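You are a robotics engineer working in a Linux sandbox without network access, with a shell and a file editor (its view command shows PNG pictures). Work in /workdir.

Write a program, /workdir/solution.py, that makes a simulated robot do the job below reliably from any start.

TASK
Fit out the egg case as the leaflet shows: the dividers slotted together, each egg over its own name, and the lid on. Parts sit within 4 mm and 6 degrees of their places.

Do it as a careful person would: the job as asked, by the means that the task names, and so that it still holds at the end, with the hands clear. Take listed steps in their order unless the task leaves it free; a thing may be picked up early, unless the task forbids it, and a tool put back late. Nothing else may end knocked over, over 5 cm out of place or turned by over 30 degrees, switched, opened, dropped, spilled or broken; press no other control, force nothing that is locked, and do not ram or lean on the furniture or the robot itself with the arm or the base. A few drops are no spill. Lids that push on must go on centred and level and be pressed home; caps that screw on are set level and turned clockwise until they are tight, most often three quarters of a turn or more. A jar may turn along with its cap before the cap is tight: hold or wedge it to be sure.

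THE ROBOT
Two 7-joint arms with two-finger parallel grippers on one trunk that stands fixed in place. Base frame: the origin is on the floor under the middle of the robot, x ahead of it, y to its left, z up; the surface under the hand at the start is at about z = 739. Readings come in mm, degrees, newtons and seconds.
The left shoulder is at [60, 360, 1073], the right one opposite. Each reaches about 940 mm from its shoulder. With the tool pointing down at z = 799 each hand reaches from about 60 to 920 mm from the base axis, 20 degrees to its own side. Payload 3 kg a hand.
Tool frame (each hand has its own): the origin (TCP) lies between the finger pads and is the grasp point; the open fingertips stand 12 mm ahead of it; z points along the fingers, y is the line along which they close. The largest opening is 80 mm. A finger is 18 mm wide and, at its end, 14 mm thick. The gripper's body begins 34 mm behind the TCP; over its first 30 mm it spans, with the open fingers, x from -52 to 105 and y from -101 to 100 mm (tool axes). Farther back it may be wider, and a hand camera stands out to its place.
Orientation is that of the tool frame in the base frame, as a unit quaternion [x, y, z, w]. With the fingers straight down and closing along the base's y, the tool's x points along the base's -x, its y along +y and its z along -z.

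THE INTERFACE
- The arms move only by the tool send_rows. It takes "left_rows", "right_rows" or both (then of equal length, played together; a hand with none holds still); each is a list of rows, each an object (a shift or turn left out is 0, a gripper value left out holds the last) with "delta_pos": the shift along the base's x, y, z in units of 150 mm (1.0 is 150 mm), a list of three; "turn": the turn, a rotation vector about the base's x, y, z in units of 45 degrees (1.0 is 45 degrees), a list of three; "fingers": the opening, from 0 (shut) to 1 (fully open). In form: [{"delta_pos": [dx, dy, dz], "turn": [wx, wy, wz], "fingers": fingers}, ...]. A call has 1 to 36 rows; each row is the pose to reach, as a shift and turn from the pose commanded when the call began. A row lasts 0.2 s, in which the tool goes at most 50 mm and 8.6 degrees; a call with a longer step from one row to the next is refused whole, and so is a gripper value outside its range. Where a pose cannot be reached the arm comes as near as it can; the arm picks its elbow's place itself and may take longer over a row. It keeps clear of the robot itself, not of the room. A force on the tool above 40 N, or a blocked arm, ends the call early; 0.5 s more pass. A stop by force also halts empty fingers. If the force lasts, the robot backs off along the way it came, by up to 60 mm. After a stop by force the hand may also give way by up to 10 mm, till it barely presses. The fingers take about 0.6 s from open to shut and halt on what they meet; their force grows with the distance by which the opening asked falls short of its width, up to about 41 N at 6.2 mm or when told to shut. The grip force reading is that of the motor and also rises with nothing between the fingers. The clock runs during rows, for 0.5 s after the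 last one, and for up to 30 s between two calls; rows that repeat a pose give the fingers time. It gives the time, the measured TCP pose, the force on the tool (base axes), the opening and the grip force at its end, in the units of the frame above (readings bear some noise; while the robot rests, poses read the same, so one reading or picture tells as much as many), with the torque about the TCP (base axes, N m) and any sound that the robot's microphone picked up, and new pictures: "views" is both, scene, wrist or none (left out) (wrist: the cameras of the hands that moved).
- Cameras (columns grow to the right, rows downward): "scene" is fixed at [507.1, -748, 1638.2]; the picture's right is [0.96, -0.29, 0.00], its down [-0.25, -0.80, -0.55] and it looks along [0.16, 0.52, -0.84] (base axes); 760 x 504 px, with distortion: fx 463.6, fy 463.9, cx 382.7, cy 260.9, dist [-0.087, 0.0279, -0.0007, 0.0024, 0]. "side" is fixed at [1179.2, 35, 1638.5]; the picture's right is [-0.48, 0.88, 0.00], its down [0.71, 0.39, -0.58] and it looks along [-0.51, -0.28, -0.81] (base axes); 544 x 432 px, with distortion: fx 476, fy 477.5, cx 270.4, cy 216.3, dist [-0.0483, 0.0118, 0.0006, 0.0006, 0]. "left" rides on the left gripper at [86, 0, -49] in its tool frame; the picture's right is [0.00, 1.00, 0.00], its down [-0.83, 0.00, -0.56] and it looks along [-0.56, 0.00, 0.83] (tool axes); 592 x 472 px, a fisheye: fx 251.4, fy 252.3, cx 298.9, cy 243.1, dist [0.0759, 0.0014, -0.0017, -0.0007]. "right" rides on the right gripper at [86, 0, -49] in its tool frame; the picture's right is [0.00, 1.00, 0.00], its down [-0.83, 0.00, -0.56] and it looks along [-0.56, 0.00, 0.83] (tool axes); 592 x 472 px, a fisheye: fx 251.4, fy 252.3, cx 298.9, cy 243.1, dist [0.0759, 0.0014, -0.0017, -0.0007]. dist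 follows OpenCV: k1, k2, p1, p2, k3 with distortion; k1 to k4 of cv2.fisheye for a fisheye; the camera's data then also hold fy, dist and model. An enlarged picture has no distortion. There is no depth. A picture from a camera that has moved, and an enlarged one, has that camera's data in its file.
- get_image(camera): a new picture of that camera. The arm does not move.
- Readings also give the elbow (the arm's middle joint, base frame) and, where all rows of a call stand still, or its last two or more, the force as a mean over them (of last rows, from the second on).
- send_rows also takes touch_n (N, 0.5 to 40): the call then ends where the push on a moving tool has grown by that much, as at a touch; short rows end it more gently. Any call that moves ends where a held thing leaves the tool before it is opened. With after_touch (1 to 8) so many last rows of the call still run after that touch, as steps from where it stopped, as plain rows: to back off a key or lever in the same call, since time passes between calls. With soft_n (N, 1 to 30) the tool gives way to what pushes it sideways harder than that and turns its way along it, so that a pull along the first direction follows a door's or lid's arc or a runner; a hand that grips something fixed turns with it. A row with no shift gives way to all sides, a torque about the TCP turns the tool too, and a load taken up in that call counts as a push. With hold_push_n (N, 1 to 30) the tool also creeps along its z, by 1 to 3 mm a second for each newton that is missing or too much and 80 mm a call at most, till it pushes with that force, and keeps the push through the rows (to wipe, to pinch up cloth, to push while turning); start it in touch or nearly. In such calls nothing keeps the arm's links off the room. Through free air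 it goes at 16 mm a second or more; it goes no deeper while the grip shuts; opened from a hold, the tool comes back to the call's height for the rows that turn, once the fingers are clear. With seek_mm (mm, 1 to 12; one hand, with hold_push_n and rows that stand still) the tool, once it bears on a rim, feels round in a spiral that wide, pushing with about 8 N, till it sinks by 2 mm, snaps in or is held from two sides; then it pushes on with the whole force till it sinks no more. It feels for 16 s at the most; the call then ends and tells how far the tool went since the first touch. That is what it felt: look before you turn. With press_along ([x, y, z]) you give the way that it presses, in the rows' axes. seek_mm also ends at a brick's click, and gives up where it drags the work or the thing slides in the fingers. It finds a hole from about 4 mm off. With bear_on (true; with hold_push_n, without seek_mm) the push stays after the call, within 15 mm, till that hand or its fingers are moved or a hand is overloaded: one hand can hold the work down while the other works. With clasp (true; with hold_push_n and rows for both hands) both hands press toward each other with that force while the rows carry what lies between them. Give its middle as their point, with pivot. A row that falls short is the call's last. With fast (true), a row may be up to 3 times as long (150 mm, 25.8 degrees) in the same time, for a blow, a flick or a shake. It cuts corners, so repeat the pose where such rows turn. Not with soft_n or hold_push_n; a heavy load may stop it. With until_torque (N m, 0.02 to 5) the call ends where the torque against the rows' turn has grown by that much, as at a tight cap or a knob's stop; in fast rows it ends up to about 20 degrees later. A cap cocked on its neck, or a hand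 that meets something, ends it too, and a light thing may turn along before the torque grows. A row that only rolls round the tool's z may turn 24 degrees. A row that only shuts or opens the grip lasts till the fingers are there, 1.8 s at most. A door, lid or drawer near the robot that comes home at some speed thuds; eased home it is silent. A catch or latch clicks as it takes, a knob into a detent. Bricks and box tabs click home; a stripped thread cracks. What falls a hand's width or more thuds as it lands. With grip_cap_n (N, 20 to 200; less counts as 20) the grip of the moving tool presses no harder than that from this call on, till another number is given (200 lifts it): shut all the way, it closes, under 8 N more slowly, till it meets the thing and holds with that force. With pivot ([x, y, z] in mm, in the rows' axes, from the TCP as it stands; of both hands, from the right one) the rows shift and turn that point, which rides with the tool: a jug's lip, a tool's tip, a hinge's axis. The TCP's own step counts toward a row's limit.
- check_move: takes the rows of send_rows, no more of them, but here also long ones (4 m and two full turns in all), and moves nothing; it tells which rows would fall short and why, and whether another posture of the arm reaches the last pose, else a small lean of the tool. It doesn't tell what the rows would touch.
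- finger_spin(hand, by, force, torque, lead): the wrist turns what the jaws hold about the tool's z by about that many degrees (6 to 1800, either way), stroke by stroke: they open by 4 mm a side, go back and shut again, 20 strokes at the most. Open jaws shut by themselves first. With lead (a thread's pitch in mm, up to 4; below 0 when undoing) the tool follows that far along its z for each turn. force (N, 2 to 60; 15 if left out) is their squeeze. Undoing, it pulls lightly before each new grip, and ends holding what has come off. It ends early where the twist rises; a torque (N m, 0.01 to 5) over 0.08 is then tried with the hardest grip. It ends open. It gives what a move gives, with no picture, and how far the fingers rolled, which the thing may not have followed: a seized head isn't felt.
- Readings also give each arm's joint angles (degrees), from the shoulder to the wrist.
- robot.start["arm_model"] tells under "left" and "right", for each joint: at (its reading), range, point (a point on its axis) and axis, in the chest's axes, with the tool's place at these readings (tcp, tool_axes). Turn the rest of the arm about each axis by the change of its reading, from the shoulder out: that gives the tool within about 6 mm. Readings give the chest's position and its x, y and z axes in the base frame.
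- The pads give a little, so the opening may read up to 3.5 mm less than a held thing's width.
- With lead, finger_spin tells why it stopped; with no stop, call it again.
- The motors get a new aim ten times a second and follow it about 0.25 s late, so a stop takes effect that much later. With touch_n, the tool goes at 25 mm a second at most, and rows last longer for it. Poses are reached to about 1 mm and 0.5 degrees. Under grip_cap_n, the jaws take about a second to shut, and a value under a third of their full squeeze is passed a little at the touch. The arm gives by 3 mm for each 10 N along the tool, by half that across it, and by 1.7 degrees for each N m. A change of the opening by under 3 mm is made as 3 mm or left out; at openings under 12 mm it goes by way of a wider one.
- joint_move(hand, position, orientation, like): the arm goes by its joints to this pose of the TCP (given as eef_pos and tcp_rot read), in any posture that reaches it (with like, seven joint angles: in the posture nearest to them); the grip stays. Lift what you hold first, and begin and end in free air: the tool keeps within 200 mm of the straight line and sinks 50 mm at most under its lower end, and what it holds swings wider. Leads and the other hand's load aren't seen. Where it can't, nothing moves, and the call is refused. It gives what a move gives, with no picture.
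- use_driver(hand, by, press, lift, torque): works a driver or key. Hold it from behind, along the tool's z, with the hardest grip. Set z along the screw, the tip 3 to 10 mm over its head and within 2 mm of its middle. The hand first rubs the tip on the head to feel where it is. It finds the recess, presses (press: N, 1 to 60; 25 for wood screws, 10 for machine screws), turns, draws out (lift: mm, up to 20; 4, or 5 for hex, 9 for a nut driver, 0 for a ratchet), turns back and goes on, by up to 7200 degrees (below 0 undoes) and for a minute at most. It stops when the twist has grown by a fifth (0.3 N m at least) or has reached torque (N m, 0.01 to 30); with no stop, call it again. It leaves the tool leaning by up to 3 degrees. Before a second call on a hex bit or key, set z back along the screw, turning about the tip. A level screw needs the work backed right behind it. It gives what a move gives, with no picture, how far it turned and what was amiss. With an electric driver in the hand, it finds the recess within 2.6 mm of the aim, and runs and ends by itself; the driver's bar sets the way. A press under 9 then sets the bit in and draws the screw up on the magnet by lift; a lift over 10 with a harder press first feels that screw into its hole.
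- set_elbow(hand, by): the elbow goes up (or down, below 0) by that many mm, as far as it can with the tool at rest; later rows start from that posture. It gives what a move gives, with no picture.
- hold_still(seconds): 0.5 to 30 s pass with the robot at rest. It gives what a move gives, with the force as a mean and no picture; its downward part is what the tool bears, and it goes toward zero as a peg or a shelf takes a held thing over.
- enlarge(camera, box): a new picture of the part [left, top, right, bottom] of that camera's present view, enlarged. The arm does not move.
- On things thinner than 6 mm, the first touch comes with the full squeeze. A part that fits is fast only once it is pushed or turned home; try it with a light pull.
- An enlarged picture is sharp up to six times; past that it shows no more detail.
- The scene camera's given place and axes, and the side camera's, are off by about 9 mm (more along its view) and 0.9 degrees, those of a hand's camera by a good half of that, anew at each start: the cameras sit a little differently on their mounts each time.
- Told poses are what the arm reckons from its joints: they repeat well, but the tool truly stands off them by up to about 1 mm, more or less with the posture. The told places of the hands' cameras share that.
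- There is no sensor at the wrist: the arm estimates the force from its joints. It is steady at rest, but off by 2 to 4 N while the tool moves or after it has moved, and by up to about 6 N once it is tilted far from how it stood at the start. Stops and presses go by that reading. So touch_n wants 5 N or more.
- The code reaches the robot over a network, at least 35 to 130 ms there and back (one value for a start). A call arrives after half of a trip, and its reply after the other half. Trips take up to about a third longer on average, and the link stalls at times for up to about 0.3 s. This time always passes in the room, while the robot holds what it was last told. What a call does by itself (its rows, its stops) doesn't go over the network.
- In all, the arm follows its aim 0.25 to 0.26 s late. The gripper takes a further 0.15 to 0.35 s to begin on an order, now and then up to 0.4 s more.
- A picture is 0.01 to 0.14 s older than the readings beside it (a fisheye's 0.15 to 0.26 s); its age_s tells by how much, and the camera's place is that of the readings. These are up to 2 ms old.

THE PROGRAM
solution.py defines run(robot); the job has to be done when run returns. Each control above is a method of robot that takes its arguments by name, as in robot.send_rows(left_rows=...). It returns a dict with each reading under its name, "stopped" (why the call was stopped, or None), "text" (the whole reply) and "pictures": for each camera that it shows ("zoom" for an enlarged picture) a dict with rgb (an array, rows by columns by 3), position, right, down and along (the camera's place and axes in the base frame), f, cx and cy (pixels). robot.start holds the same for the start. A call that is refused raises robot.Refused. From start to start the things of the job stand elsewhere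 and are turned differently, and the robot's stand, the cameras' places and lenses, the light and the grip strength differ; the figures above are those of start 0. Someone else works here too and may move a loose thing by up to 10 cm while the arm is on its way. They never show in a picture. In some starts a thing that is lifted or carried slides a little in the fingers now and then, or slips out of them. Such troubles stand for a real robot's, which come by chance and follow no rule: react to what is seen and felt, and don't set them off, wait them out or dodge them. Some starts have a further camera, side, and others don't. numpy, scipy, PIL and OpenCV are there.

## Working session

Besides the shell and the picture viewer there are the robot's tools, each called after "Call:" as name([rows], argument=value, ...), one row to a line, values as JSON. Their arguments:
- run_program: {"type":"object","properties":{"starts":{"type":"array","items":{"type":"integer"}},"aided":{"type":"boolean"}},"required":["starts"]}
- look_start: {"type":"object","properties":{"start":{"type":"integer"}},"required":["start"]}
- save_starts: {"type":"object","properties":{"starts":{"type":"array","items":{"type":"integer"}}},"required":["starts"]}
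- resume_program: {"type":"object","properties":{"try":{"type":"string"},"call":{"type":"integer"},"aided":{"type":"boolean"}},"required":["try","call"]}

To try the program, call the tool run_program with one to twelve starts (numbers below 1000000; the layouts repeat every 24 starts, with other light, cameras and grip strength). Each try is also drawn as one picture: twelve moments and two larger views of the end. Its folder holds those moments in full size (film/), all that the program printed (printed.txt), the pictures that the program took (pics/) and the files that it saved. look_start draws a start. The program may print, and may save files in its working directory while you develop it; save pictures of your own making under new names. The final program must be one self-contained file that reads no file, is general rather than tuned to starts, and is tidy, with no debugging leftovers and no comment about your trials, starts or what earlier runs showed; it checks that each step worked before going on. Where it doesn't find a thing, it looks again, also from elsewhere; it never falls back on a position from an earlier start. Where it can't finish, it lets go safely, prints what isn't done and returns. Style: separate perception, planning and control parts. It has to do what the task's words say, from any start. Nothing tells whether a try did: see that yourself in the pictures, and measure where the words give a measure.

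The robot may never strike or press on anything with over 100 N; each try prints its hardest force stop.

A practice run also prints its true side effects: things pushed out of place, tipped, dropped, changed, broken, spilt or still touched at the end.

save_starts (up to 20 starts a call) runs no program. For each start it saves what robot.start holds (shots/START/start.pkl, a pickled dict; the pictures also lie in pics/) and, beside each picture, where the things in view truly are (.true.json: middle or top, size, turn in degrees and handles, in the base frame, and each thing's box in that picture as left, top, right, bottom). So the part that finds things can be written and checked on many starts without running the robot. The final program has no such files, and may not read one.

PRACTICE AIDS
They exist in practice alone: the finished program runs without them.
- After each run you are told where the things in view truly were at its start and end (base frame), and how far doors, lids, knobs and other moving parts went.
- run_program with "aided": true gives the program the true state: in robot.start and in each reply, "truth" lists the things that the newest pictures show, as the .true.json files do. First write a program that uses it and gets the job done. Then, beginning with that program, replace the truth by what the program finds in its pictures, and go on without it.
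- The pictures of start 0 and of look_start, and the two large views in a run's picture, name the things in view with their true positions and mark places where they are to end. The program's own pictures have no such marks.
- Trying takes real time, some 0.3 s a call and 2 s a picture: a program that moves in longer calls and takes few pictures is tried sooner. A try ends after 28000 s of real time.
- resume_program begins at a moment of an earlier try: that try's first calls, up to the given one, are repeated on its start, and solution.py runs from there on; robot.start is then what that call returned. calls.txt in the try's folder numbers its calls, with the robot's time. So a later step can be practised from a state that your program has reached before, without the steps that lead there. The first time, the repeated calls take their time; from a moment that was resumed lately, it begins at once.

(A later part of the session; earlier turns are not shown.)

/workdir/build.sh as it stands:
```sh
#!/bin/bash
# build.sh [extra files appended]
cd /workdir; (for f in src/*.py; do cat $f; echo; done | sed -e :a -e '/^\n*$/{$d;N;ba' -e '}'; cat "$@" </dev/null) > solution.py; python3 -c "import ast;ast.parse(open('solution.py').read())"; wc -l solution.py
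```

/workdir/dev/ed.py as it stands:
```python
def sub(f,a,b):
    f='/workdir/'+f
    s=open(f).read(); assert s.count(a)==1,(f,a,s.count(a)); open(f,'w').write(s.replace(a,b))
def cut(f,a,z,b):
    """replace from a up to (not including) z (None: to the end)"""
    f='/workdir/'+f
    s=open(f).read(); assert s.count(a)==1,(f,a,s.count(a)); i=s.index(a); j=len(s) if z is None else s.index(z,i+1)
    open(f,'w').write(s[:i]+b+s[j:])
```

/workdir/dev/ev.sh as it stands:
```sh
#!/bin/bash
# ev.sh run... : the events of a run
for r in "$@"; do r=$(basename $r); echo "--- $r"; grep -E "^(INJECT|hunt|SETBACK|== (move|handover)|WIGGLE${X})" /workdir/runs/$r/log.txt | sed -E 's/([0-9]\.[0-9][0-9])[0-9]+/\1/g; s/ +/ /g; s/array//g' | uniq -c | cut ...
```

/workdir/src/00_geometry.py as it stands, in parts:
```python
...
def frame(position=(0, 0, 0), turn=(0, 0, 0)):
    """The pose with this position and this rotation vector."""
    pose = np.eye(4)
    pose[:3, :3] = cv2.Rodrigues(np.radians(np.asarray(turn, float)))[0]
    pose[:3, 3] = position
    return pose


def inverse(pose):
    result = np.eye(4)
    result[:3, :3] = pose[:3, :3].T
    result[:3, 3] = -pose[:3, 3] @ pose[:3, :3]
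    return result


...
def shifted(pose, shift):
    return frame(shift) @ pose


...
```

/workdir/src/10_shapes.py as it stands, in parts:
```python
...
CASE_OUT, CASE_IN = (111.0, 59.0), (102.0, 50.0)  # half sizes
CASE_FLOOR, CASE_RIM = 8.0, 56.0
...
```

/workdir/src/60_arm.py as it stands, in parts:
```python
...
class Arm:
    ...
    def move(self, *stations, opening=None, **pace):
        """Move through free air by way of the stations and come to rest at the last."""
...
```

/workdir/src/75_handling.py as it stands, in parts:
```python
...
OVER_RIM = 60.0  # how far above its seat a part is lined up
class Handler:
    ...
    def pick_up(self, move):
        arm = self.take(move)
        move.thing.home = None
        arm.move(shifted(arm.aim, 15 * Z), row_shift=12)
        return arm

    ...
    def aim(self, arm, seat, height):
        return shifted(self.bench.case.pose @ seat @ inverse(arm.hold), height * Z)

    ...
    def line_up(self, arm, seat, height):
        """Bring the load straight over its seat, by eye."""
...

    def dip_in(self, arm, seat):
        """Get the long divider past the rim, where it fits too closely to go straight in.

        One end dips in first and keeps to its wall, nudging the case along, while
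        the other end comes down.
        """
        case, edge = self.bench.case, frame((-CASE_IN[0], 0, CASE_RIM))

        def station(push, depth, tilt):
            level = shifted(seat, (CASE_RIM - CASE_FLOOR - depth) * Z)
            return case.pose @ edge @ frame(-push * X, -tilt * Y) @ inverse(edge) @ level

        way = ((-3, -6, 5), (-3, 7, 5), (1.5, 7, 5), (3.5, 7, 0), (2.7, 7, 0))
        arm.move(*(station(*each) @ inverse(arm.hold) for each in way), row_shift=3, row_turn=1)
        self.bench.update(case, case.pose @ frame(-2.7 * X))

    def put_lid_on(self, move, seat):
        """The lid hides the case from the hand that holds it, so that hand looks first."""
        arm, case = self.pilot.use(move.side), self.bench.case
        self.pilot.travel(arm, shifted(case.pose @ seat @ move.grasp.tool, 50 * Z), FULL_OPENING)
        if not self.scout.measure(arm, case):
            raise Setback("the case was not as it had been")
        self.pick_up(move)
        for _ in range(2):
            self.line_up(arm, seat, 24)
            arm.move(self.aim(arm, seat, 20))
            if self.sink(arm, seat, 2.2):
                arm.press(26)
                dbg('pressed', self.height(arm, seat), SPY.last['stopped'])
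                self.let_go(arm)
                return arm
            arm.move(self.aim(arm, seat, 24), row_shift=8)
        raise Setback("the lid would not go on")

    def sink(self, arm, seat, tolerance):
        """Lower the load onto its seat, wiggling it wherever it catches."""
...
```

```bash
cd /workdir/dev && cat score.py | head -50; python3 score.py $(cd ../runs; ls -d 025*); cd ..; grep -n "passed its limit" -B6 -A3 runs/025_start122/log.txt | cut -c1-230;  X='|sunk' W=120 dev/ev.sh 025_start122 | head -50
```

```text
# aided runs: worst true errors at the last picture, and what the log tells
from lib import *
import sys,re
for run in sys.argv[1:]:
    run=run.split('/')[-1]; vs=views(run); log=open(f'../runs/{run}/log.txt').read(); msg=''
    T=vs[-1]['truth']
    if T:
        c=[t for t in T if t['name']=='egg case']; errs=[]
        for t in T if c else ():
            p=apply(inverse(tpose(c[0])),t['centre']); p[2]=t['foot_top_z'][0]-c[0]['foot_top_z'][0]; yaw=t['yaw']-c[0]['yaw']; n=t['name']
            if 'boxed' in n: n=n.split()[1]; s=CELLS[list(EGG_SIZES).index(n)]; yaw=wrapped(yaw)
            elif n=='long divider': s=8*Z; yaw=wrapped(2*yaw)/2
            elif n=='short divider': s=np.array((np.clip(np.rint(p[0]/52),-1,1)*52,0,8)); yaw=wrapped(2*yaw-180)/2
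            elif 'lid' in n: s=49*Z; yaw=wrapped(yaw)
            else: continue
            errs.append((length(p-s),np.hypot(yaw,t['tilt']),n))
        if errs:
            a=max(errs); b=max(errs,key=lambda e:e[1])
            msg=f"{'OK ' if len(errs)==13 and a[0]<4 and b[1]<6 else 'BAD'} {a[0]:.1f}mm({a[2][:6]}) {b[1]:.0f}deg({b[2][:6]})"
    slides=[]
    for m in re.finditer(r'hold ([a-z ]+) \[([^]]*)\] ([0-9.]+) \[([^]]*)\] ([0-9.]+)',log):
        if float(m[5])>float(m[3])+.05: v=np.array(m[4].split(),float); slides.append(f'{m[1][:4]}({v[0]:.0f},{v[2]:.0f},{v[4]:.0f})')
    print(run,msg,'wiggles',log.count('WIGGLE'),'slides',*slides,'|','; '.join(re.findall(r'SETBACK the (.*)',log)))
025_start117 OK  2.8mm(kestre) 1deg(thrush) wiggles 0 slides | 
025_start120 OK  2.2mm(rook) 4deg(dove) wiggles 1 slides left(-0,2,2) | right short divider slipped out of the fingers ; right short divider was not seen in the other hand ; right short divider does not stand where it was set down 
025_start122 OK  2.2mm(kestre) 3deg(rook) wiggles 19 slides long(2,-2,-2) long(4,-8,-8) long(8,-0,-3) long(4,1,-1) long(-3,13,-3) long(-0,3,-2) long(1,-4,0) righ(-0,3,5) plov(-1,6,-1) thru(0,6,11) | long divider would not go in 
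025_start123 OK  2.2mm(starli) 2deg(short ) wiggles 3 slides | 
025_start124 OK  2.0mm(dove) 3deg(dove) wiggles 2 slides righ(1,-1,-10) lid(-4,14,-1) | lid has shifted in the fingers 
025_start125 OK  2.6mm(thrush) 3deg(nightj) wiggles 2 slides righ(-0,3,5) | 
025_start126 OK  1.8mm(plover) 4deg(dove) wiggles 0 slides long(1,-1,0) | 
025_start127 OK  1.3mm(dove) 2deg(rook) wiggles 1 slides | 
025_start128 OK  1.8mm(dove) 2deg(thrush) wiggles 1 slides | grebe egg would not go in as it is held 
025_start129 OK  2.2mm(kestre) 3deg(starli) wiggles 1 slides | 
223-   off [ 0.15  0.73 -0.09] [0.1  0.06 0.17]
224-#107 269.2 r 36 {'touch_n': 10} [647.0, 82.1, 761.3] F [-0.1, -0.2, -0.9] w 4.0 q [38, 63, 1, 62, -15, 62, -48] 
225-   off [-0.18 -0.1   0.48] [-0.08  0.02  0.18]
226-#108 270.9 r 27 {'touch_n': 10} [646.5, 82.0, 760.5] F [-0.8, 0.2, 0.6] w 4.0 q [38, 63, 1, 63, -15, 62, -48] stopped in row 6 (right hand): the force on the tool changed by as much as was asked; the commanded pose now lies on
227-sunk True 12.21 [ 0.35 -0.07  0.  ] [ 0.18 -0.02  0.18]
228-WIGGLE
229:#109 272.5 r 36  [648.2, 82.6, 760.2] F [-1.2, -2.0, 3.7] w 4.0 q [38, 63, 2, 62, -15, 62, -48] stopped in row 5 (right hand): the force on the tool passed its limit at 40 N (the readings are from after the stop); the commande
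230-#110 273.8 r 27 {'touch_n': 10} [648.1, 82.7, 760.1] F [0.7, -1.9, 1.4] w 4.0 q [38, 63, 2, 62, -15, 62, -49] stopped in row 4 (right hand): the force on the tool changed by as much as was asked; the commanded pose now lies on
231-sunk True 11.81 [1.95 0.63 0.  ] [0.5  0.04 0.5 ]
232-WIGGLE
233:#111 277.4 r 36  [646.6, 83.4, 760.2] F [-1.5, -1.9, 3.9] w 4.0 q [38, 63, 2, 63, -15, 62, -48] stopped in row 16 (right hand): the force on the tool passed its limit at 40 N (the readings are from after the stop); the command
234-#112 279.2 r 26 {'touch_n': 10} [646.5, 83.3, 760.1] F [1.2, -1.2, 1.8] w 4.0 q [38, 63, 2, 63, -15, 61, -48] stopped in row 6 (right hand): the force on the tool changed by as much as was asked; the commanded pose now lies on
235-sunk True 11.81 [0.35 1.23 0.  ] [1.31 0.06 0.26]
236-#113 281.8 r 10  [645.4, 80.7, 806.5] F [-0.5, -1.6, 0.0] w 4.0 q [38, 58, 2, 65, -16, 65, -48] 
--- 025_start122
  1 == move case left False [ 0. -54.5 53. 0. -0. 0. ] [647.15 67.9 734.23 0. 0. -86.64] 9.0 2.72
  1 == move long divider right True [ 0. 0. 20. 0. -0. 180.] [0. 0. 8. 0. 0. 0.] 4.0 0.0
  1 sunk True 33.88 [ 0.5 -0.22 0. ] [ 0.12 -0.38 0.2 ]
  1 WIGGLE
  1 sunk True 32.58 [ 0.9 -0.42 0. ] [-0.04 -0.38 0.2 ]
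  1 WIGGLE
  1 sunk True 24.28 [ 0.4 -0.52 0. ] [ 0.12 -0.38 0.12]
  1 WIGGLE
  1 sunk True 18.28 [ 2.6 -0.92 0. ] [-0.04 -0.22 0.36]
  1 WIGGLE
  1 sunk True 18.28 [ 2.7 -0.92 0. ] [ 0.13 -0.54 0.53]
  1 WIGGLE
  1 sunk True 18.38 [ 3.7 -0.22 0. ] [ 0.38 -0.77 0.61]
  1 sunk True 31.89 [0.75 0.96 0. ] [-0.26 -0.2 -0.18]
  1 WIGGLE
  1 sunk True 17.09 [0.45 0.46 0. ] [-0.41 -0.36 0.15]
  1 WIGGLE
  1 sunk True 11.29 [0.95 0.56 0. ] [-0.49 -0.45 -0.01]
  1 WIGGLE
  1 sunk True 13.29 [0.55 1.16 0. ] [-0.32 -0.45 -0.01]
  1 WIGGLE
  1 sunk True 10.49 [0.95 0.86 0. ] [-0.26 -0.2 -0.02]
  1 sunk True 12.21 [ 0.35 -0.07 0. ] [ 0.18 -0.02 0.18]
  1 WIGGLE
  1 sunk True 11.81 [1.95 0.63 0. ] [0.5 0.04 0.5 ]
  1 WIGGLE
  1 sunk True 11.81 [0.35 1.23 0. ] [1.31 0.06 0.26]
  1 SETBACK the long divider would not go in 
  1 == move long divider right True [ 0. 0. 20. -18.82 0. 179.01] [0. 0. 8. 0. 0. 0.] 4.0 3.2
  1 sunk True 29.09 [ 1.55 -0.03 0. ] [-0.06 0.27 0.41]
  1 WIGGLE
  1 sunk True 20.29 [ 1.55 -0.53 0. ] [ 0.3 -0.09 -0.04]
  1 WIGGLE
  1 sunk True 19.89 [ 1.95 -0.43 0. ] [ 0.39 -0.36 -0.25]
  1 WIGGLE
  1 sunk True 19.99 [2.95 0.17 0. ] [ 0.14 -0.27 -0.1 ]
  1 sunk True 33.79 [ 0.79 -0.85 0. ] [-0.19 0.05 0.17]
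  1 WIGGLE
  1 sunk True 32.29 [ 1.09 -0.75 0. ] [-0.5 -0.15 0.03]
  1 WIGGLE
  1 sunk True 16.29 [ 1.59 -0.65 0. ] [-0.25 -0.07 -0.06]
  1 WIGGLE
  1 sunk True 8.79 [ 1.19 -0.65 0. ] [0.06 0.13 0.08]
  1 WIGGLE
  1 sunk True 5.39 [ 1.89 -0.75 0. ] [ 0.05 0.25 -0.27]
  1 WIGGLE
  1 sunk False -5.51 [2.89 0.95 0. ] [ 0.26 -0.35 0.06]
  1 sunk True -0.82 [0.76 0.34 0. ] [-0.13 0.18 0.36]
  1 == move middle short divider right True [ 13.5 0. 20. 0. -0. 180. ] [ 0. 0. 8. 0. 0. -90.] 4.0 1.26
```

```bash
cd /workdir && awk '/== move long divider/{p=1} /== move middle/{p=0} p' runs/025_start122/log.txt | grep -v "^   off\|enlarge\|WIGGLE" | sed -E 's/ q \[[^]]*\]//; s/stopped in row ([0-9]+).*/STOP\1/; s/ +/ /g; s/\{.touch_n.: /{/' | cut -c1-140 | head -150
```

```text
== move long divider right True [ 0. 0. 20. 0. -0. 180.] [0. 0. 8. 0. 0. 0.] 4.0 0.0
#49 96.8 l 15 [620.3, 559.8, 972.5] F [-0.8, 0.4, 0.3] w 16.0 
#50 100.7 r 16 [781.5, -236.4, 801.4] F [0.1, -0.6, -1.1] w 11.6 
inspect long divider [ 1.73 -0.64 -1.22 0. 0. 0.02] 0.89
#52 102.1 r 4 [781.7, -238.6, 787.1] F [1.0, 0.1, -0.2] w 11.6 
#53 104.1 r 7 {6.0} [781.7, -238.4, 761.1] F [0.1, -0.8, 1.8] w 11.6 
grasp err [0.49 0.29 0.09] [-0.08 0.08 -0.01]
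#54 105.2 r 1 [781.7, -238.4, 761.1] F [0.1, -0.7, 1.7] w 3.8 
#55 106.8 r 5 [781.5, -238.9, 775.8] F [-0.3, -0.4, -0.1] w 3.8 
#56 111.1 r 18 [647.0, 71.9, 822.1] F [1.4, -0.7, 0.1] w 3.8 
hold long divider [ 0.1 0.05 -0.78 -0. -0.68 -0.21] 0.83 [ 1.75 0.15 -2.34 -0. 0.34 -0.15] 0.85
inspect case [-0.13 -0.36 -0.62 0. 0. 0.2 ] 0.85
miss [ 0.54 -0.32 1.18] [ 0.62 -0.08 -0.13]
#59 118.9 r 34 [646.1, 74.2, 802.6] F [1.5, -2.5, 0.3] w 3.8 
#60 122.9 r 36 {10} [646.8, 74.7, 794.8] F [1.1, -2.1, -0.5] w 3.8 STOP17
sunk True 33.88 [ 0.5 -0.22 0. ] [ 0.12 -0.38 0.2 ]
#61 130.6 r 36 [647.1, 74.5, 793.9] F [0.1, -0.3, 2.6] w 3.8 
#62 132.7 r 36 {10} [647.2, 74.5, 793.5] F [0.9, 0.2, 0.4] w 3.8 STOP8
sunk True 32.58 [ 0.9 -0.42 0. ] [-0.04 -0.38 0.2 ]
#63 140.5 r 36 [648.0, 74.4, 791.9] F [0.9, -4.1, -0.5] w 3.8 
#64 143.5 r 36 {10} [646.7, 74.4, 785.2] F [-3.6, -2.0, 2.5] w 3.8 STOP12
sunk True 24.28 [ 0.4 -0.52 0. ] [ 0.12 -0.38 0.12]
#65 151.3 r 36 [649.1, 74.3, 781.9] F [-0.5, -2.0, 0.2] w 3.8 
#66 154.1 r 36 {10} [648.9, 74.0, 779.2] F [-0.1, -0.5, 0.4] w 3.8 STOP12
sunk True 18.28 [ 2.6 -0.92 0. ] [-0.04 -0.22 0.36]
#67 161.9 r 36 [649.0, 74.1, 779.2] F [-1.4, -1.2, 3.7] w 3.8 
#68 164.0 r 32 {10} [649.0, 74.0, 779.2] F [0.1, 0.5, 0.0] w 3.8 STOP8
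sunk True 18.28 [ 2.7 -0.92 0. ] [ 0.13 -0.54 0.53]
#69 171.8 r 36 [650.0, 74.7, 779.4] F [1.9, 1.4, 2.7] w 3.8 
#70 173.9 r 32 {10} [650.0, 74.7, 779.3] F [-0.5, 0.3, 0.1] w 3.8 STOP8
sunk True 18.38 [ 3.7 -0.22 0. ] [ 0.38 -0.77 0.61]
#71 176.3 r 9 [646.5, 74.7, 820.1] F [0.3, -0.5, -5.4] w 3.8 
#72 177.7 r 4 [646.5, 74.6, 821.9] F [1.1, -0.5, 1.1] w 3.8 
hold long divider [ 0.08 0.02 -0.54 -0. -0.75 0.05] 0.76 [ 1.96 0.08 -1.67 -0. -2.18 0. ] 0.86
inspect case [-1.71 -1.52 -0.42 0. 0. 2.21] 0.85
#75 179.5 r 4 [644.5, 77.9, 820.7] F [0.9, 0.3, 0.2] w 3.8 
hold long divider [ 0.03 -0.03 -0.07 -0. 0.04 0.03] 0.84 [ 0.07 -0.03 -0.09 -0. 0.06 0.03] 0.84
inspect case [ 0.1 0.19 -0.4 0. 0. 0.01] 0.84
miss [-0.22 -0.45 1.39] [-0.24 0.11 -0.14]
#78 187.1 r 33 [644.9, 81.5, 799.2] F [0.0, -1.2, 0.0] w 3.8 
#79 192.1 r 36 {10} [645.2, 82.0, 791.2] F [-0.3, 0.8, -0.8] w 4.0 STOP22
sunk True 31.89 [0.75 0.96 0. ] [-0.26 -0.2 -0.18]
#80 199.8 r 36 [645.7, 82.3, 789.0] F [-0.6, -0.1, -0.8] w 4.0 
#81 205.1 r 36 {10} [644.9, 81.5, 776.4] F [1.2, -1.5, -0.8] w 4.0 STOP24
sunk True 17.09 [0.45 0.46 0. ] [-0.41 -0.36 0.15]
#82 212.9 r 36 [645.2, 82.0, 774.5] F [0.2, -1.4, -1.4] w 4.0 
#83 215.7 r 31 {10} [645.4, 81.6, 770.6] F [-0.4, -1.0, -5.6] w 4.0 STOP11
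sunk True 11.29 [0.95 0.56 0. ] [-0.49 -0.45 -0.01]
#84 223.5 r 36 [645.3, 82.4, 773.0] F [0.3, -0.7, 2.5] w 4.0 
#85 225.6 r 23 {10} [645.0, 82.2, 772.6] F [0.5, -0.1, -2.9] w 4.0 STOP8
sunk True 13.29 [0.55 1.16 0. ] [-0.32 -0.45 -0.01]
#86 233.4 r 36 [646.2, 82.0, 772.3] F [3.3, -0.7, 0.1] w 4.0 
#87 235.3 r 26 {10} [645.4, 81.9, 769.8] F [-3.1, -0.3, -1.0] w 4.0 STOP7
sunk True 10.49 [0.95 0.86 0. ] [-0.26 -0.2 -0.02]
#88 237.8 r 10 [646.1, 79.8, 817.6] F [2.1, -0.7, -1.5] w 4.0 
#89 239.0 r 3 [644.5, 80.9, 819.7] F [2.3, 0.2, -0.2] w 4.0 
#90 240.4 r 4 [644.5, 80.8, 819.4] F [2.3, 0.2, -0.2] w 4.0 
hold long divider [-0.1 -0.22 -0.67 -0. -0.53 0.22] 0.57 [ 4.18 -0.18 -7.83 0.01 -8.21 0.14] 0.69
inspect case [ 7.84 1.96 -0.4 0. 0. 0.84] 0.57
#93 244.7 r 14 [668.8, 97.3, 923.4] F [0.4, -2.0, -0.7] w 4.0 
#94 get_image {'camera': 'right'}
inspect case [ 7.79 1.93 -0.58 0. 0. 0.92] 0.58
inspect case [ 1.16 0.18 -0.69 0. 0. 0.61] 0.88
#97 250.1 r 15 [647.5, 67.9, 810.5] F [0.3, -1.3, -0.7] w 4.0 
hold long divider [ 0.26 -0.04 -0.2 -0. -0.16 -0. ] 0.69 [ 7.99 0.04 -0.35 -0.01 -2.94 -0.11] 0.78
inspect case [ 0.28 0.16 -0.47 0. 0. -0.01] 0.84
#100 251.9 r 4 [647.1, 74.7, 808.5] F [0.8, -1.6, 1.1] w 4.0 
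hold long divider [-0.01 0.01 -0. -0. 0.04 0.02] 0.77 [ 4.37 0.02 1.09 -0. -0.99 -0.03] 0.85
inspect case [-0.13 -0.3 -0.46 0. 0. -0.05] 0.87
#103 253.7 r 4 [646.3, 79.0, 807.8] F [0.6, -1.1, -0.7] w 4.0 
hold long divider [-0.01 0. 0.04 0. 0.04 0.01] 0.85 [ 0.06 -0.01 0.23 0. 0.51 0.02] 0.86
inspect case [ 0.25 0.19 -0.62 0. 0. -0.02] 0.88
miss [-0.16 -0.39 -0.49] [ 0.3 -0.06 -0.16]
#106 261.4 r 34 [646.3, 82.8, 789.2] F [0.7, -2.0, -0.7] w 4.0 
#107 269.2 r 36 {10} [647.0, 82.1, 761.3] F [-0.1, -0.2, -0.9] w 4.0 
#108 270.9 r 27 {10} [646.5, 82.0, 760.5] F [-0.8, 0.2, 0.6] w 4.0 STOP6
sunk True 12.21 [ 0.35 -0.07 0. ] [ 0.18 -0.02 0.18]
#109 272.5 r 36 [648.2, 82.6, 760.2] F [-1.2, -2.0, 3.7] w 4.0 STOP5
#110 273.8 r 27 {10} [648.1, 82.7, 760.1] F [0.7, -1.9, 1.4] w 4.0 STOP4
sunk True 11.81 [1.95 0.63 0. ] [0.5 0.04 0.5 ]
#111 277.4 r 36 [646.6, 83.4, 760.2] F [-1.5, -1.9, 3.9] w 4.0 STOP16
#112 279.2 r 26 {10} [646.5, 83.3, 760.1] F [1.2, -1.2, 1.8] w 4.0 STOP6
sunk True 11.81 [0.35 1.23 0. ] [1.31 0.06 0.26]
#113 281.8 r 10 [645.4, 80.7, 806.5] F [-0.5, -1.6, 0.0] w 4.0 
SETBACK the long divider would not go in 
#114 290.1 r 25 [774.6, -69.8, 767.8] F [0.3, -1.2, -1.5] w 4.0 
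#115 291.9 r 6 {6.0} [775.1, -69.6, 748.1] F [-0.5, -3.7, 3.0] w 4.0 
#116 293.3 r 1 [775.2, -69.3, 748.1] F [-1.1, -2.0, 2.8] w 10.8 
#117 295.3 r 7 [774.6, -69.3, 791.0] F [0.5, -1.4, -0.2] w 11.0 
inspect long divider [ 1.24 0.21 -1.05 0. 0. -0.12] 0.88
#119 300.7 r 23 [669.0, -402.4, 915.7] F [0.2, -0.4, -1.4] w 11.0 
#120 303.4 r 11 [619.6, -560.9, 972.7] F [0.9, 0.0, -1.5] w 11.0 
#121 306.0 l 10 [659.9, 249.7, 1013.0] F [0.3, 1.2, 0.5] w 80.0 
#122 308.6 r 10 [660.0, -250.1, 1012.7] F [0.5, -0.9, 0.4] w 80.0 
#123 get_image {'camera': 'left'}
#124 get_image {'camera': 'right'}
inspect case [ 1.65 -0.45 0.1 0. 0. -0.08] 0.86
inspect long divider [ 0.27 1.59 -0.78 0. 0. 0.07] 0.78
inspect middle short divider [ 0.52 -0.69 1.19 0. 0. -0.01] 0.86
inspect left short divider [ 0.57 -0.51 1.03 0. 0. 0.01] 0.88
inspect right short divider [ 0.64 -0.3 0.79 0. 0. 0.05] 0.85
inspect dove egg [-0.08 -1.3 0.86 0. 0. -0.01] 0.86
inspect plover egg [-0.89 0.01 0.34 0. 0. -0.03] 0.77
inspect thrush egg [-0.76 -0.47 0.1 0. 0. 0.08] 0.86
inspect rook egg [-0.9 -0.23 -0.12 0. 0. 0.01] 0.78
inspect nightjar egg [-0.5 -0.85 0.65 0. 0. 0.05] 0.78
inspect grebe egg [-0.88 0.07 -0.04 0. 0. 0.05] 0.86
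inspect starling egg [-0.89 -0.85 -0.74 0. 0. -0.28] 0.86
inspect kestrel egg [-0.7 -0.71 0.52 0. 0. -0. ] 0.86
inspect lid [ 0.11 -3.08 -0.63 0. 0. 0.9 ] 0.23
#139 313.4 l 10 [620.3, 560.2, 973.2] F [-0.5, -0.7, 0.8] w 80.0 
#140 315.7 r 8 [825.1, -225.0, 923.9] F [-0.1, -1.2, 0.0] w 80.0 
#141 get_image {'camera': 'right'}
inspect lid [-1.16 -3.52 0.07 0. 0. 1.1 ] 0.22
inspect lid [-1.81 1.18 -0.49 0. 0. -0.79] 0.92
== step at call 143
== move long divider right True [ 0. 0. 20. -18.82 0. 179.01] [0. 0. 8. 0. 0. 0.] 4.0 3.2
#144 322.5 r 20 [801.3, -106.3, 827.9] F [-0.4, -2.2, 1.3] w 11.8 
#145 324.9 r 9 [792.6, -62.9, 793.0] F [-0.6, -1.5, -0.9] w 11.8 
inspect long divider [-0.09 -3.01 0.55 0. 0. -0.15] 0.75
#147 326.5 r 4 [793.2, -65.8, 780.7] F [-0.8, -0.5, -0.5] w 11.8 
#148 328.5 r 7 {6.0} [792.5, -65.4, 754.5] F [-0.1, -0.9, 0.1] w 11.8 
grasp err [-0.72 0.16 -0.28] [ 0.05 0.07 -0.15]
#149 329.4 r 1 [792.5, -65.4, 754.5] F [0.0, -0.9, 0.1] w 3.8 
#150 331.0 r 5 [792.9, -65.7, 770.3] F [1.0, -1.3, 1.0] w 3.0 
#151 336.6 r 25 [647.6, 64.0, 821.4] F [0.4, -1.2, -1.0] w 3.0 
hold long divider [-0.86 0.29 -0.13 -0. 0.08 -0.09] 0.58 [-3.39 0.04 13.46 -0. -3.03 -0.15] 0.83
inspect case [-0.58 -0.22 -0.57 0. 0. 0.22] 0.83
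#154 338.3 r 4 [647.6, 65.1, 835.3] F [0.9, -0.2, -0.9] w 3.0 
hold long divider [-0.07 0.06 -0.04 0. 0.43 -0.05] 0.82 [-1.56 -0.04 3.06 0. 2.83 0.02] 0.86
inspect case [-0.05 0. -0.5 0. 0. -0.06] 0.83
miss [ 0.04 0.25 -0.01] [-0.3 -0.19 -0.04]
#157 345.9 r 33 [647.2, 68.0, 816.6] F [1.5, -2.4, 1.3] w 3.0 
#158 350.8 r 36 {10} [648.8, 67.5, 804.4] F [0.6, -2.5, -0.4] w 3.0 STOP22
sunk True 29.09 [ 1.55 -0.03 0. ] [-0.06 0.27 0.41]
#159 358.6 r 36 [648.3, 67.2, 802.9] F [1.1, -1.6, -0.2] w 3.0 
#160 362.5 r 36 {10} [648.8, 67.0, 795.6] F [0.8, -0.4, -0.6] w 3.0 STOP17
sunk True 20.29 [ 1.55 -0.53 0. ] [ 0.3 -0.09 -0.04]
#161 370.3 r 36 [649.2, 67.1, 795.3] F [-1.3, -1.7, 3.8] w 3.0 
#162 372.4 r 35 {10} [649.2, 67.1, 795.2] F [-0.1, -0.5, 0.8] w 3.0 STOP8
sunk True 19.89 [ 1.95 -0.43 0. ] [ 0.39 -0.36 -0.25]
#163 380.2 r 36 [650.2, 67.7, 795.3] F [1.3, 0.7, 1.7] w 3.0 
#164 382.2 r 34 {10} [650.2, 67.7, 795.3] F [0.3, 0.9, -1.6] w 3.0 STOP7
sunk True 19.99 [2.95 0.17 0. ] [ 0.14 -0.27 -0.1 ]
#165 384.6 r 9 [647.8, 67.7, 836.1] F [0.9, -1.0, -0.6] w 3.0 
#166 385.9 r 4 [647.3, 67.7, 836.3] F [0.5, -1.1, 0.1] w 3.0 
hold long divider [ 0.48 -0.07 0.66 -0. 0.12 0.48] 0.82 [-0.14 -0.11 2.53 0.04 -1.67 0.45] 0.90
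inspect case [-4.44 4.5 -0.4 0. 0. -0.18] 0.82
#169 387.7 r 4 [650.1, 73.0, 836.8] F [0.7, -1.1, -0.2] w 3.0 
hold long divider [-0.04 0.02 -0.07 0. 0.02 -0.06] 0.89 [-0.06 0.03 -0.06 0.01 0.04 -0.06] 0.89
```

```bash
cd /workdir && for r in runs/0{16,20,22,23,24,25}_*; do [ -f $r/log.txt ] && echo -n "$(basename $r): " && awk '/== move long divider .* True/{p=1} /== move middle/{p=0} p' $r/log.txt | grep "^sunk\|^miss" | awk '{if($1=="miss")printf "| "; else printf "%.0f ", $3}' && echo; done | paste - - | column -t -s$'\t'
```

```text
bash: column: command not found
```

```bash
cd /workdir && for r in runs/0{16,20,22,23,24,25}_*; do [ -f $r/log.txt ] && echo -n "$(basename $r | sed s/_start/:/) " && awk '/== move long divider .* True/{p=1} /== move middle/{p=0} p' $r/log.txt | grep "^sunk\|^miss" | awk '{if($1=="miss")printf "|"; else printf "%.0f ", $3}' && echo -n "; "; done; echo; ls runs/025_start122; sed -n 58,64p runs/025_start122/calls.txt | cut -c1-300
```

```text
016:10 |2 ; 016:11 |31 29 17 16 3 ; 016:12 ; 016:13 |34 33 17 17 17 |32 30 29 |34 33 18 18 18 |34 33 18 18 18 |36 35 34 |33 32 29 |34 33 31 |34 33 18 18 18 |33 32 16 16 -1 ; 016:14 |31 30 18 18 18 |4 1 ; 016:15 |-0 ; 016:16 |1 ; 016:17 |34 33 33 |38 2 ; 016:18 |0 ; 016:20 |12 3 ; 016:21 |34 -0 ; 016:22 |30 2 ; 020:16 |0 ; 020:18 |1 ; 020:2 |0 ; 020:20 |-1 ; 022:100 |9 -4 |-0 ; 022:101 |-0 ; 022:102 |-1 ; 022:103 |-0 ; 022:96 |-0 ; 022:97 |-1 ; 022:98 |-1 ; 022:99 |0 ; 023:104 |2 |-0 ; 023:105 |-0 ; 023:106 |-0 ; 023:107 |0 ; 023:108 |-1 ; 023:109 |-0 ; 023:110 |-0 ; 023:111 |-0 ; 023:112 |0 ; 023:113 |-0 ; 024:112 |0 ; 024:114 |-0 ; 024:115 |-0 ; 024:116 |0 ; 024:117 |-1 ; 024:118 |-0 ; 024:119 |-1 ; 024:120 ; 024:121 |-0 ; 024:124 |-4 ; 025:117 |-0 ; 025:120 |1 ; 025:122 |34 33 24 18 18 18 |32 17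 11 13 10 |12 12 12 |29 20 20 20 |34 32 16 9 5 -6 |-1 ; 025:123 |0 ; 025:124 |-1 ; 025:125 |-0 ; 025:126 |2 ; 025:127 |-1 ; 025:128 |-0 ; 025:129 |-0 ; 
calls.txt
film
film.png
log.txt
pics
printed.txt
solution.py
steps.pkl
v0003.jpg
v0004.jpg
v0007.jpg
v0009.jpg
v0011.jpg
v0014.jpg
v0016.jpg
v0018.jpg
v0020.jpg
v0023.jpg
v0026.jpg
v0027.jpg
v0028.jpg
v0029.jpg
v0030.jpg
v0031.jpg
v0032.jpg
v0033.jpg
v0034.jpg
v0035.jpg
v0036.jpg
v0037.jpg
v0038.jpg
v0041.jpg
v0048.jpg
v0051.jpg
v0057.jpg
v0058.jpg
v0073.jpg
v0074.jpg
v0076.jpg
v0077.jpg
v0091.jpg
v0092.jpg
v0094.jpg
v0095.jpg
v0096.jpg
v0098.jpg
v0099.jpg
v0101.jpg
v0102.jpg
v0104.jpg
v0105.jpg
v0118.jpg
v0123.jpg
v0124.jpg
v0125.jpg
v0126.jpg
v0127.jpg
v0128.jpg
v0129.jpg
v0130.jpg
v0131.jpg
v0132.jpg
v0133.jpg
v0134.jpg
v0135.jpg
v0136.jpg
v0137.jpg
v0138.jpg
v0141.jpg
v0142.jpg
v0143.jpg
v0146.jpg
v0152.jpg
v0153.jpg
v0155.jpg
v0156.jpg
v0167.jpg
v0168.jpg
v0170.jpg
v0171.jpg
v0187.jpg
v0188.jpg
v0190.jpg
v0191.jpg
v0198.jpg
v0199.jpg
v0201.jpg
v0207.jpg
v0208.jpg
v0214.jpg
v0215.jpg
v0217.jpg
v0223.jpg
v0224.jpg
v0230.jpg
v0231.jpg
v0233.jpg
v0239.jpg
v0240.jpg
v0242.jpg
v0243.jpg
v0249.jpg
v0250.jpg
v0253.jpg
v0259.jpg
v0260.jpg
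v0265.jpg
v0266.jpg
v0268.jpg
v0274.jpg
v0275.jpg
v0277.jpg
v0278.jpg
v0283.jpg
v0284.jpg
v0286.jpg
v0292.jpg
v0293.jpg
v0295.jpg
v0296.jpg
v0301.jpg
v0302.jpg
v0304.jpg
v0310.jpg
v0311.jpg
v0316.jpg
v0317.jpg
v0319.jpg
v0325.jpg
v0326.jpg
v0331.jpg
v0332.jpg
v0334.jpg
v0340.jpg
v0341.jpg
v0346.jpg
v0347.jpg
v0349.jpg
v0355.jpg
v0356.jpg
v0361.jpg
v0362.jpg
v0364.jpg
v0370.jpg
v0371.jpg
v0376.jpg
v0377.jpg
v0381.jpg
v0383.jpg
v0389.jpg
v0395.jpg
views.pkl
58 111.5 s enlarge
59 118.9 s send_rows
60 122.9 s send_rows
61 130.6 s send_rows
62 132.7 s send_rows
63 140.5 s send_rows
64 143.5 s send_rows
```

```bash
cd /workdir/dev && ls | grep -v "^t[0-9]" | tr '\n' ' '; grep -l "_restore" *.py *.sh; cat resume.py 2>/dev/null; cat noeggs.py
```

```text
base0.py collect.py debug.py e1.py ed.py eggraw.pkl eggs.py eggset.pkl ev.sh f1.py f2.py f3.py geo.py hunts.py hunts2.py lay.py lg.sh lib.py m1.py m2.py m3.py m4.py m5.py m6.py m7.py mont.py mounts.pkl noeggs.py remount.py resume.sh score.py sec.sh st.py x1.py debug.py
resume.sh

_survey = Scout.survey
def _s2(self):
    _survey(self)
    self.bench.parts[:] = [p for p in self.bench.parts if not p.is_egg]
Scout.survey = _s2
```

```bash
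cd /workdir/dev && cat resume.sh; grep -n "== step at" ../runs/025_start122/log.txt | head -3; python3 - <<'E'
from ed import *
cut('src/75_handling.py','    def dip_in(','    def put_lid_on','''    def dip_in(self, arm, seat):
        """Get the long divider past the rim, where it fits too closely to go straight in.

        The ends go down by turns, each while the other keeps to its wall by
        nudging the case along.
        """
        def station(end, push, depth, tilt):
            edge = frame((end * CASE_IN[0], 0, CASE_RIM))
            lean = edge @ frame(end * push * X, end * tilt * Y) @ inverse(edge)
            level = shifted(seat, (CASE_RIM - CASE_FLOOR - depth) * Z)
            return self.bench.case.pose @ lean @ level @ inverse(arm.hold)

        way = ((-1, -3, -6, 5), (-1, -3, 7, 5), (-1, 1.5, 7, 5), (-1, 5, 7, -2.8),
               (1, -2.7, 17, 2.8), (1, 0.5, 17, 0), (1, -0.2, 17, 0))
        arm.move(*itertools.starmap(station, way), row_shift=3, row_turn=1)

''')
E
```

```text
#!/bin/bash
# resume.sh run call [extra files]
cd /workdir; run=$1; n=$2; shift 2
python3 - $run $n > /tmp/resume.py <<'P'
import sys,pickle
run,n=sys.argv[1],int(sys.argv[2]); st=None
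def each(f):
    with open(f,'rb') as o:
        while True:
            try: yield pickle.load(o)
            except EOFError: return
for k,s in each(f'runs/{run}/steps.pkl'):
    if k==n: st=s
if st is None: st=[d['state'] for d in each(f'runs/{run}/views.pkl') if d['n']>n][0]
print(f"Scout.survey = lambda self: _restore(JOB, _pk.loads({pickle.dumps(st)!r}))")
print(f"_N0 = {n}")
P
./build.sh dev/debug.py /tmp/resume.py "$@"
74:== step at call 38
95:== step at call 48
295:== step at call 143
```

```bash
cd /workdir/dev && cat > x2.py <<'E'

def _slot(self, move, seat):
    arm = self.pick_up(move)
    for off in (0, 0, 1.2, -1.2, 0, 0):
        self.line_up(arm, seat, OVER_RIM)
        self.bench.case.pose = self.bench.case.pose @ frame(off * X)
        self.dip_in(arm, seat)
        self.sink(arm, seat, 4.5)
        arm.move(self.aim(arm, seat, OVER_RIM), row_shift=8)
    raise _Abort
Handler.slot_in = _slot
E
./resume.sh 025_start122 48 dev/x2.py
```

```text
2406 solution.py
```

Call:
resume_program(try="025_start122", call=48, aided=true)

```text
start 122: the program ran to its end; ended at 283 s after 65 calls; force stops 0; side effects: none; picture: runs/026_start122/film.png
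truly, at the start (base frame, mm): egg case middle [803.0, 117.0, 762.0], turned -105.0 degrees; long divider middle [782.0, -239.0, 754.0], turned -88.0 degrees; short divider middle [662.0, -243.0, 754.0], turned -88.0 degrees; short divider middle [702.0, -241.0, 754.0], turned -88.0 degrees; short divider middle [742.0, -240.0, 754.0], turned -88.0 degrees; boxed thrush egg middle [710.0, 287.0, 750.0], turned -94.0 degrees; boxed dove egg middle [872.0, 306.0, 751.0], turned -119.0 degrees; boxed plover egg middle [592.0, 340.0, 754.0], turned -63.0 degrees; boxed rook egg middle [691.0, 354.0, 754.0], turned -83.0 degrees; boxed kestrel egg middle [794.0, 323.0, 753.0], turned -91.0 degrees; boxed grebe egg middle [612.0, 270.0, 753.0], turned -60.0 degrees; boxed nightjar egg middle [807.0, 479.0, 751.0], turned -86.0 degrees; boxed starling egg middle [577.0, 412.0, 751.0], turned -110.0 degrees; glazed lid middle [909.0, -212.0, 751.0], turned -92.0 degrees
truly, at the end (base frame, mm): egg case middle [649.0, 79.0, 762.0], turned -87.0 degrees; long divider middle [762.0, -66.0, 746.0], turned -167.0 degrees; short divider middle [662.0, -243.0, 754.0], turned -88.0 degrees; short divider middle [702.0, -241.0, 754.0], turned -88.0 degrees; short divider middle [742.0, -240.0, 754.0], turned -88.0 degrees; boxed thrush egg middle [710.0, 287.0, 750.0], turned -94.0 degrees; boxed dove egg middle [872.0, 306.0, 751.0], turned -119.0 degrees; boxed plover egg middle [592.0, 340.0, 754.0], turned -63.0 degrees; boxed rook egg middle [691.0, 354.0, 754.0], turned -83.0 degrees; boxed kestrel egg middle [794.0, 323.0, 753.0], turned -91.0 degrees; boxed grebe egg middle [612.0, 270.0, 753.0], turned -60.0 degrees; boxed nightjar egg middle [807.0, 479.0, 751.0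], turned -86.0 degrees; boxed starling egg middle [577.0, 412.0, 751.0], turned -110.0 degrees; glazed lid middle [909.0, -212.0, 751.0], turned -92.0 degrees; divider rack middle [722.0, -241.0, 742.0], turned -88.0 degrees
Not at their places: long divider, middle short divider, left short divider, right short divider, dove egg, plover egg, thrush egg, rook egg, nightjar egg, grebe egg, starling egg, kestrel egg, lid.
aborted
```

```bash
cd /workdir && cat > dev/sh.sh <<'E'
#!/bin/bash
# compact log
grep -v "^   off\|enlarge\|WIGGLE" /workdir/runs/$1/log.txt | sed -E 's/ q \[[^]]*\]//; s/stopped in row ([0-9]+).*/STOP\1/; s/ +/ /g; s/\{.touch_n.: /{/' | cut -c1-140
E
chmod +x dev/sh.sh; dev/sh.sh $(ls runs | tail -1) | head -90
```

```text
#49 get_image {'camera': 'left'}
#50 get_image {'camera': 'right'}
== step at call 50
== move long divider right True [ 0. 0. 20. 0. -0. 180.] [0. 0. 8. 0. 0. 0.] 4.0 0.0
#51 100.7 l 15 [619.8, 559.8, 972.3] F [-0.4, 0.5, 0.0] w 16.0 
#52 104.5 r 16 [781.7, -235.8, 801.2] F [1.1, -0.8, -1.3] w 11.6 
inspect long divider [ 1.5 -0.33 -1.36 0. 0. 0.04] 0.88
#54 106.0 r 4 [781.3, -238.2, 786.8] F [0.3, 0.1, -0.1] w 11.6 
#55 108.0 r 7 {6.0} [781.3, -238.6, 761.3] F [1.2, 0.0, 1.0] w 11.6 
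grasp err [-0.2 -0.15 0.43] [ 0.01 -0.32 -0.02]
#56 109.1 r 1 [781.4, -238.7, 761.2] F [0.8, 0.6, 0.9] w 3.8 
#57 110.7 r 5 [781.5, -238.4, 775.5] F [0.2, -0.7, 1.1] w 3.8 
#58 114.9 r 18 [647.3, 71.6, 823.2] F [0.0, -0.2, 0.4] w 3.8 
hold long divider [ 0.29 -0.02 -0.86 -0. -0.9 -0.18] 0.84 [ 1.05 0.02 -1.58 -0.02 -0.48 -0.18] 0.85
inspect case [-0.25 -0.24 -0.18 0. 0. 0.18] 0.85
miss [ 0.78 -0.41 1.67] [0.68 0.09 0.25]
#61 123.1 r 36 [646.1, 75.7, 797.3] F [-0.1, 0.0, -0.9] w 3.8 
#62 126.0 r 12 [646.3, 72.7, 792.9] F [-2.1, 3.4, 1.0] w 3.8 
#63 133.8 r 36 {10} [646.9, 71.9, 764.8] F [-1.3, 0.9, 2.4] w 3.8 
#64 136.5 r 14 {10} [646.8, 71.4, 760.7] F [0.9, 0.0, 0.7] w 3.8 STOP11
sunk True -0.83 [ 0.28 -0.61 0. ] [ 0.18 -0.05 0.04]
#65 139.3 r 11 [647.0, 71.9, 821.2] F [-0.1, -1.9, -0.4] w 3.8 
#66 140.7 r 4 [647.0, 72.0, 821.2] F [0.0, -2.0, -0.4] w 3.8 
hold long divider [ 0.35 0.07 -0.6 -0. -0.82 -0.07] 0.82 [ 2.49 0.19 -2.64 -0. 0.53 0. ] 0.83
inspect case [-0.09 -0.05 -0.26 0. 0. -0. ] 0.85
miss [ 0.49 -0.44 0.36] [ 0.92 -0.1 0.04]
#69 148.8 r 36 [645.8, 76.6, 797.4] F [0.4, -2.5, 0.2] w 3.8 
#70 151.7 r 12 [646.1, 73.6, 792.6] F [-1.0, 3.2, 1.7] w 3.8 
#71 159.5 r 36 {10} [647.0, 72.6, 764.6] F [-1.5, 0.4, 1.0] w 3.8 
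#72 162.3 r 15 {10} [646.8, 72.0, 760.7] F [1.3, -1.0, 0.9] w 3.8 STOP11
sunk True -0.14 [ 0.29 -0.44 0. ] [ 0.18 -0.03 0.11]
#73 165.0 r 11 [646.7, 72.4, 820.6] F [0.0, -0.3, -2.2] w 3.8 
#74 166.4 r 4 [646.7, 72.4, 820.7] F [0.0, -0.3, -2.2] w 3.8 
hold long divider [ 0.37 0.01 -0.38 -0. -0.64 -0. ] 0.84 [ 1.96 0.09 -1.9 -0. 0.4 0.07] 0.85
inspect case [-0.23 -0.03 -0.35 0. 0. -0.04] 0.84
miss [ 0.24 -0.62 0.35] [ 0.84 -0.12 0.02]
#77 174.5 r 36 [646.5, 75.6, 796.5] F [0.8, -1.5, -0.6] w 3.8 
#78 177.2 r 11 [646.6, 71.8, 791.4] F [-0.5, 1.4, -0.1] w 3.8 
#79 185.0 r 36 {10} [647.1, 72.1, 762.7] F [-2.7, -1.8, 1.0] w 3.8 
#80 186.9 r 14 {10} [647.4, 71.9, 760.6] F [-3.0, -3.2, 4.4] w 3.8 STOP7
sunk True 0.25 [0.87 0.08 0. ] [0.33 0.16 0.15]
#81 189.7 r 11 [647.2, 72.9, 818.5] F [0.1, -0.7, -1.6] w 3.8 
#82 191.0 r 4 [647.4, 72.7, 819.4] F [0.2, -0.4, -1.3] w 3.8 
hold long divider [-0.19 0.01 0.18 0. 1.05 -0.02] 0.83 [ 0.45 0.04 -0.37 -0. 1.52 0.01] 0.84
inspect case [-1.59 1.13 -0.28 0. 0. -0.29] 0.84
miss [-0.18 -0.59 -1.21] [-1.17 -0.29 0.12]
#85 199.2 r 36 [647.1, 78.3, 796.0] F [0.4, 2.8, 0.9] w 3.8 
#86 201.5 r 9 [647.2, 76.2, 791.0] F [0.0, 2.7, -0.7] w 3.8 
#87 209.3 r 36 {10} [647.7, 75.0, 763.0] F [-0.8, 0.1, 1.8] w 3.8 
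#88 211.2 r 14 {10} [648.0, 74.7, 760.8] F [-1.4, -3.3, 2.7] w 3.8 STOP7
sunk True 0.19 [0.49 0.21 0. ] [-0.07 0.11 -0.11]
#89 214.0 r 11 [649.0, 75.8, 818.1] F [0.4, -0.9, -1.2] w 3.8 
#90 215.2 r 3 [646.9, 74.2, 820.2] F [1.1, -0.8, -0.7] w 3.8 
#91 216.5 r 4 [646.8, 74.4, 821.2] F [0.9, -0.7, -0.4] w 3.8 
hold long divider [ 0.06 -0.01 -0.17 -0. 0.02 0.05] 0.85 [ 1.62 0.08 -1.62 -0.01 1.02 0.12] 0.84
inspect case [-1.83 0.82 -0.36 0. 0. -0.23] 0.85
miss [-1.41 -2.02 0.84] [ 0.2 -0.28 0.03]
#94 224.7 r 36 [648.2, 80.5, 796.9] F [-0.7, -2.4, 0.8] w 3.8 
#95 227.4 r 11 [648.0, 77.2, 791.7] F [1.2, 2.6, 0.9] w 3.8 
#96 235.2 r 36 {10} [648.5, 76.6, 763.5] F [-2.4, 0.9, 3.1] w 3.8 
#97 237.9 r 14 {10} [648.5, 76.7, 760.8] F [0.7, 0.0, 0.9] w 3.8 STOP11
sunk True 0.44 [0.29 0.28 0. ] [ 0.07 -0.05 0.23]
#98 240.6 r 11 [648.5, 76.0, 820.4] F [0.1, -1.7, 0.3] w 3.8 
#99 242.0 r 4 [648.5, 76.0, 820.2] F [0.1, -1.7, 0.3] w 3.8 
hold long divider [ 0.22 0.01 -0.25 -0. -0.59 -0.03] 0.85 [ 1.49 0.07 -1.47 -0. 0.22 0.02] 0.85
inspect case [-1.02 0. -0.4 0. 0. 0.17] 0.85
miss [ 0.34 -1.66 0.14] [ 0.64 -0.21 -0.02]
#102 250.2 r 36 [648.2, 81.8, 796.3] F [1.0, -0.4, 0.1] w 3.8 
#103 252.9 r 11 [648.4, 78.8, 791.0] F [0.7, 2.5, 1.6] w 3.8 
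#104 260.7 r 36 {10} [648.7, 77.8, 761.9] F [-2.1, -0.8, 1.2] w 3.8 
#105 262.7 r 14 {10} [649.0, 78.0, 760.6] F [-2.8, -2.6, 4.8] w 3.8 STOP7
sunk True 0.54 [0.84 0.34 0. ] [0.34 0.14 0.17]
#106 265.5 r 11 [648.7, 78.6, 817.7] F [0.4, -1.3, 0.7] w 3.8 
#107 266.6 r 3 [648.4, 78.1, 820.5] F [0.0, -0.7, 0.6] w 3.8 
#108 273.8 r 21 [761.2, -66.5, 772.7] F [1.2, -0.7, 0.3] w 3.8 
#109 275.5 r 6 {6.0} [761.9, -65.8, 752.6] F [-0.5, -1.1, 5.0] w 3.8 
#110 277.0 r 1 [761.4, -66.8, 750.7] F [0.0, -0.6, -0.2] w 10.8 
#111 278.9 r 7 [761.1, -66.3, 795.4] F [0.1, -1.4, -0.9] w 10.8 
inspect long divider [-1. 0.42 -1.17 0. 0. -0.3 ] 0.86
#113 282.7 r 15 [619.9, -559.8, 972.7] F [0.3, -0.5, -0.2] w 10.8 
```

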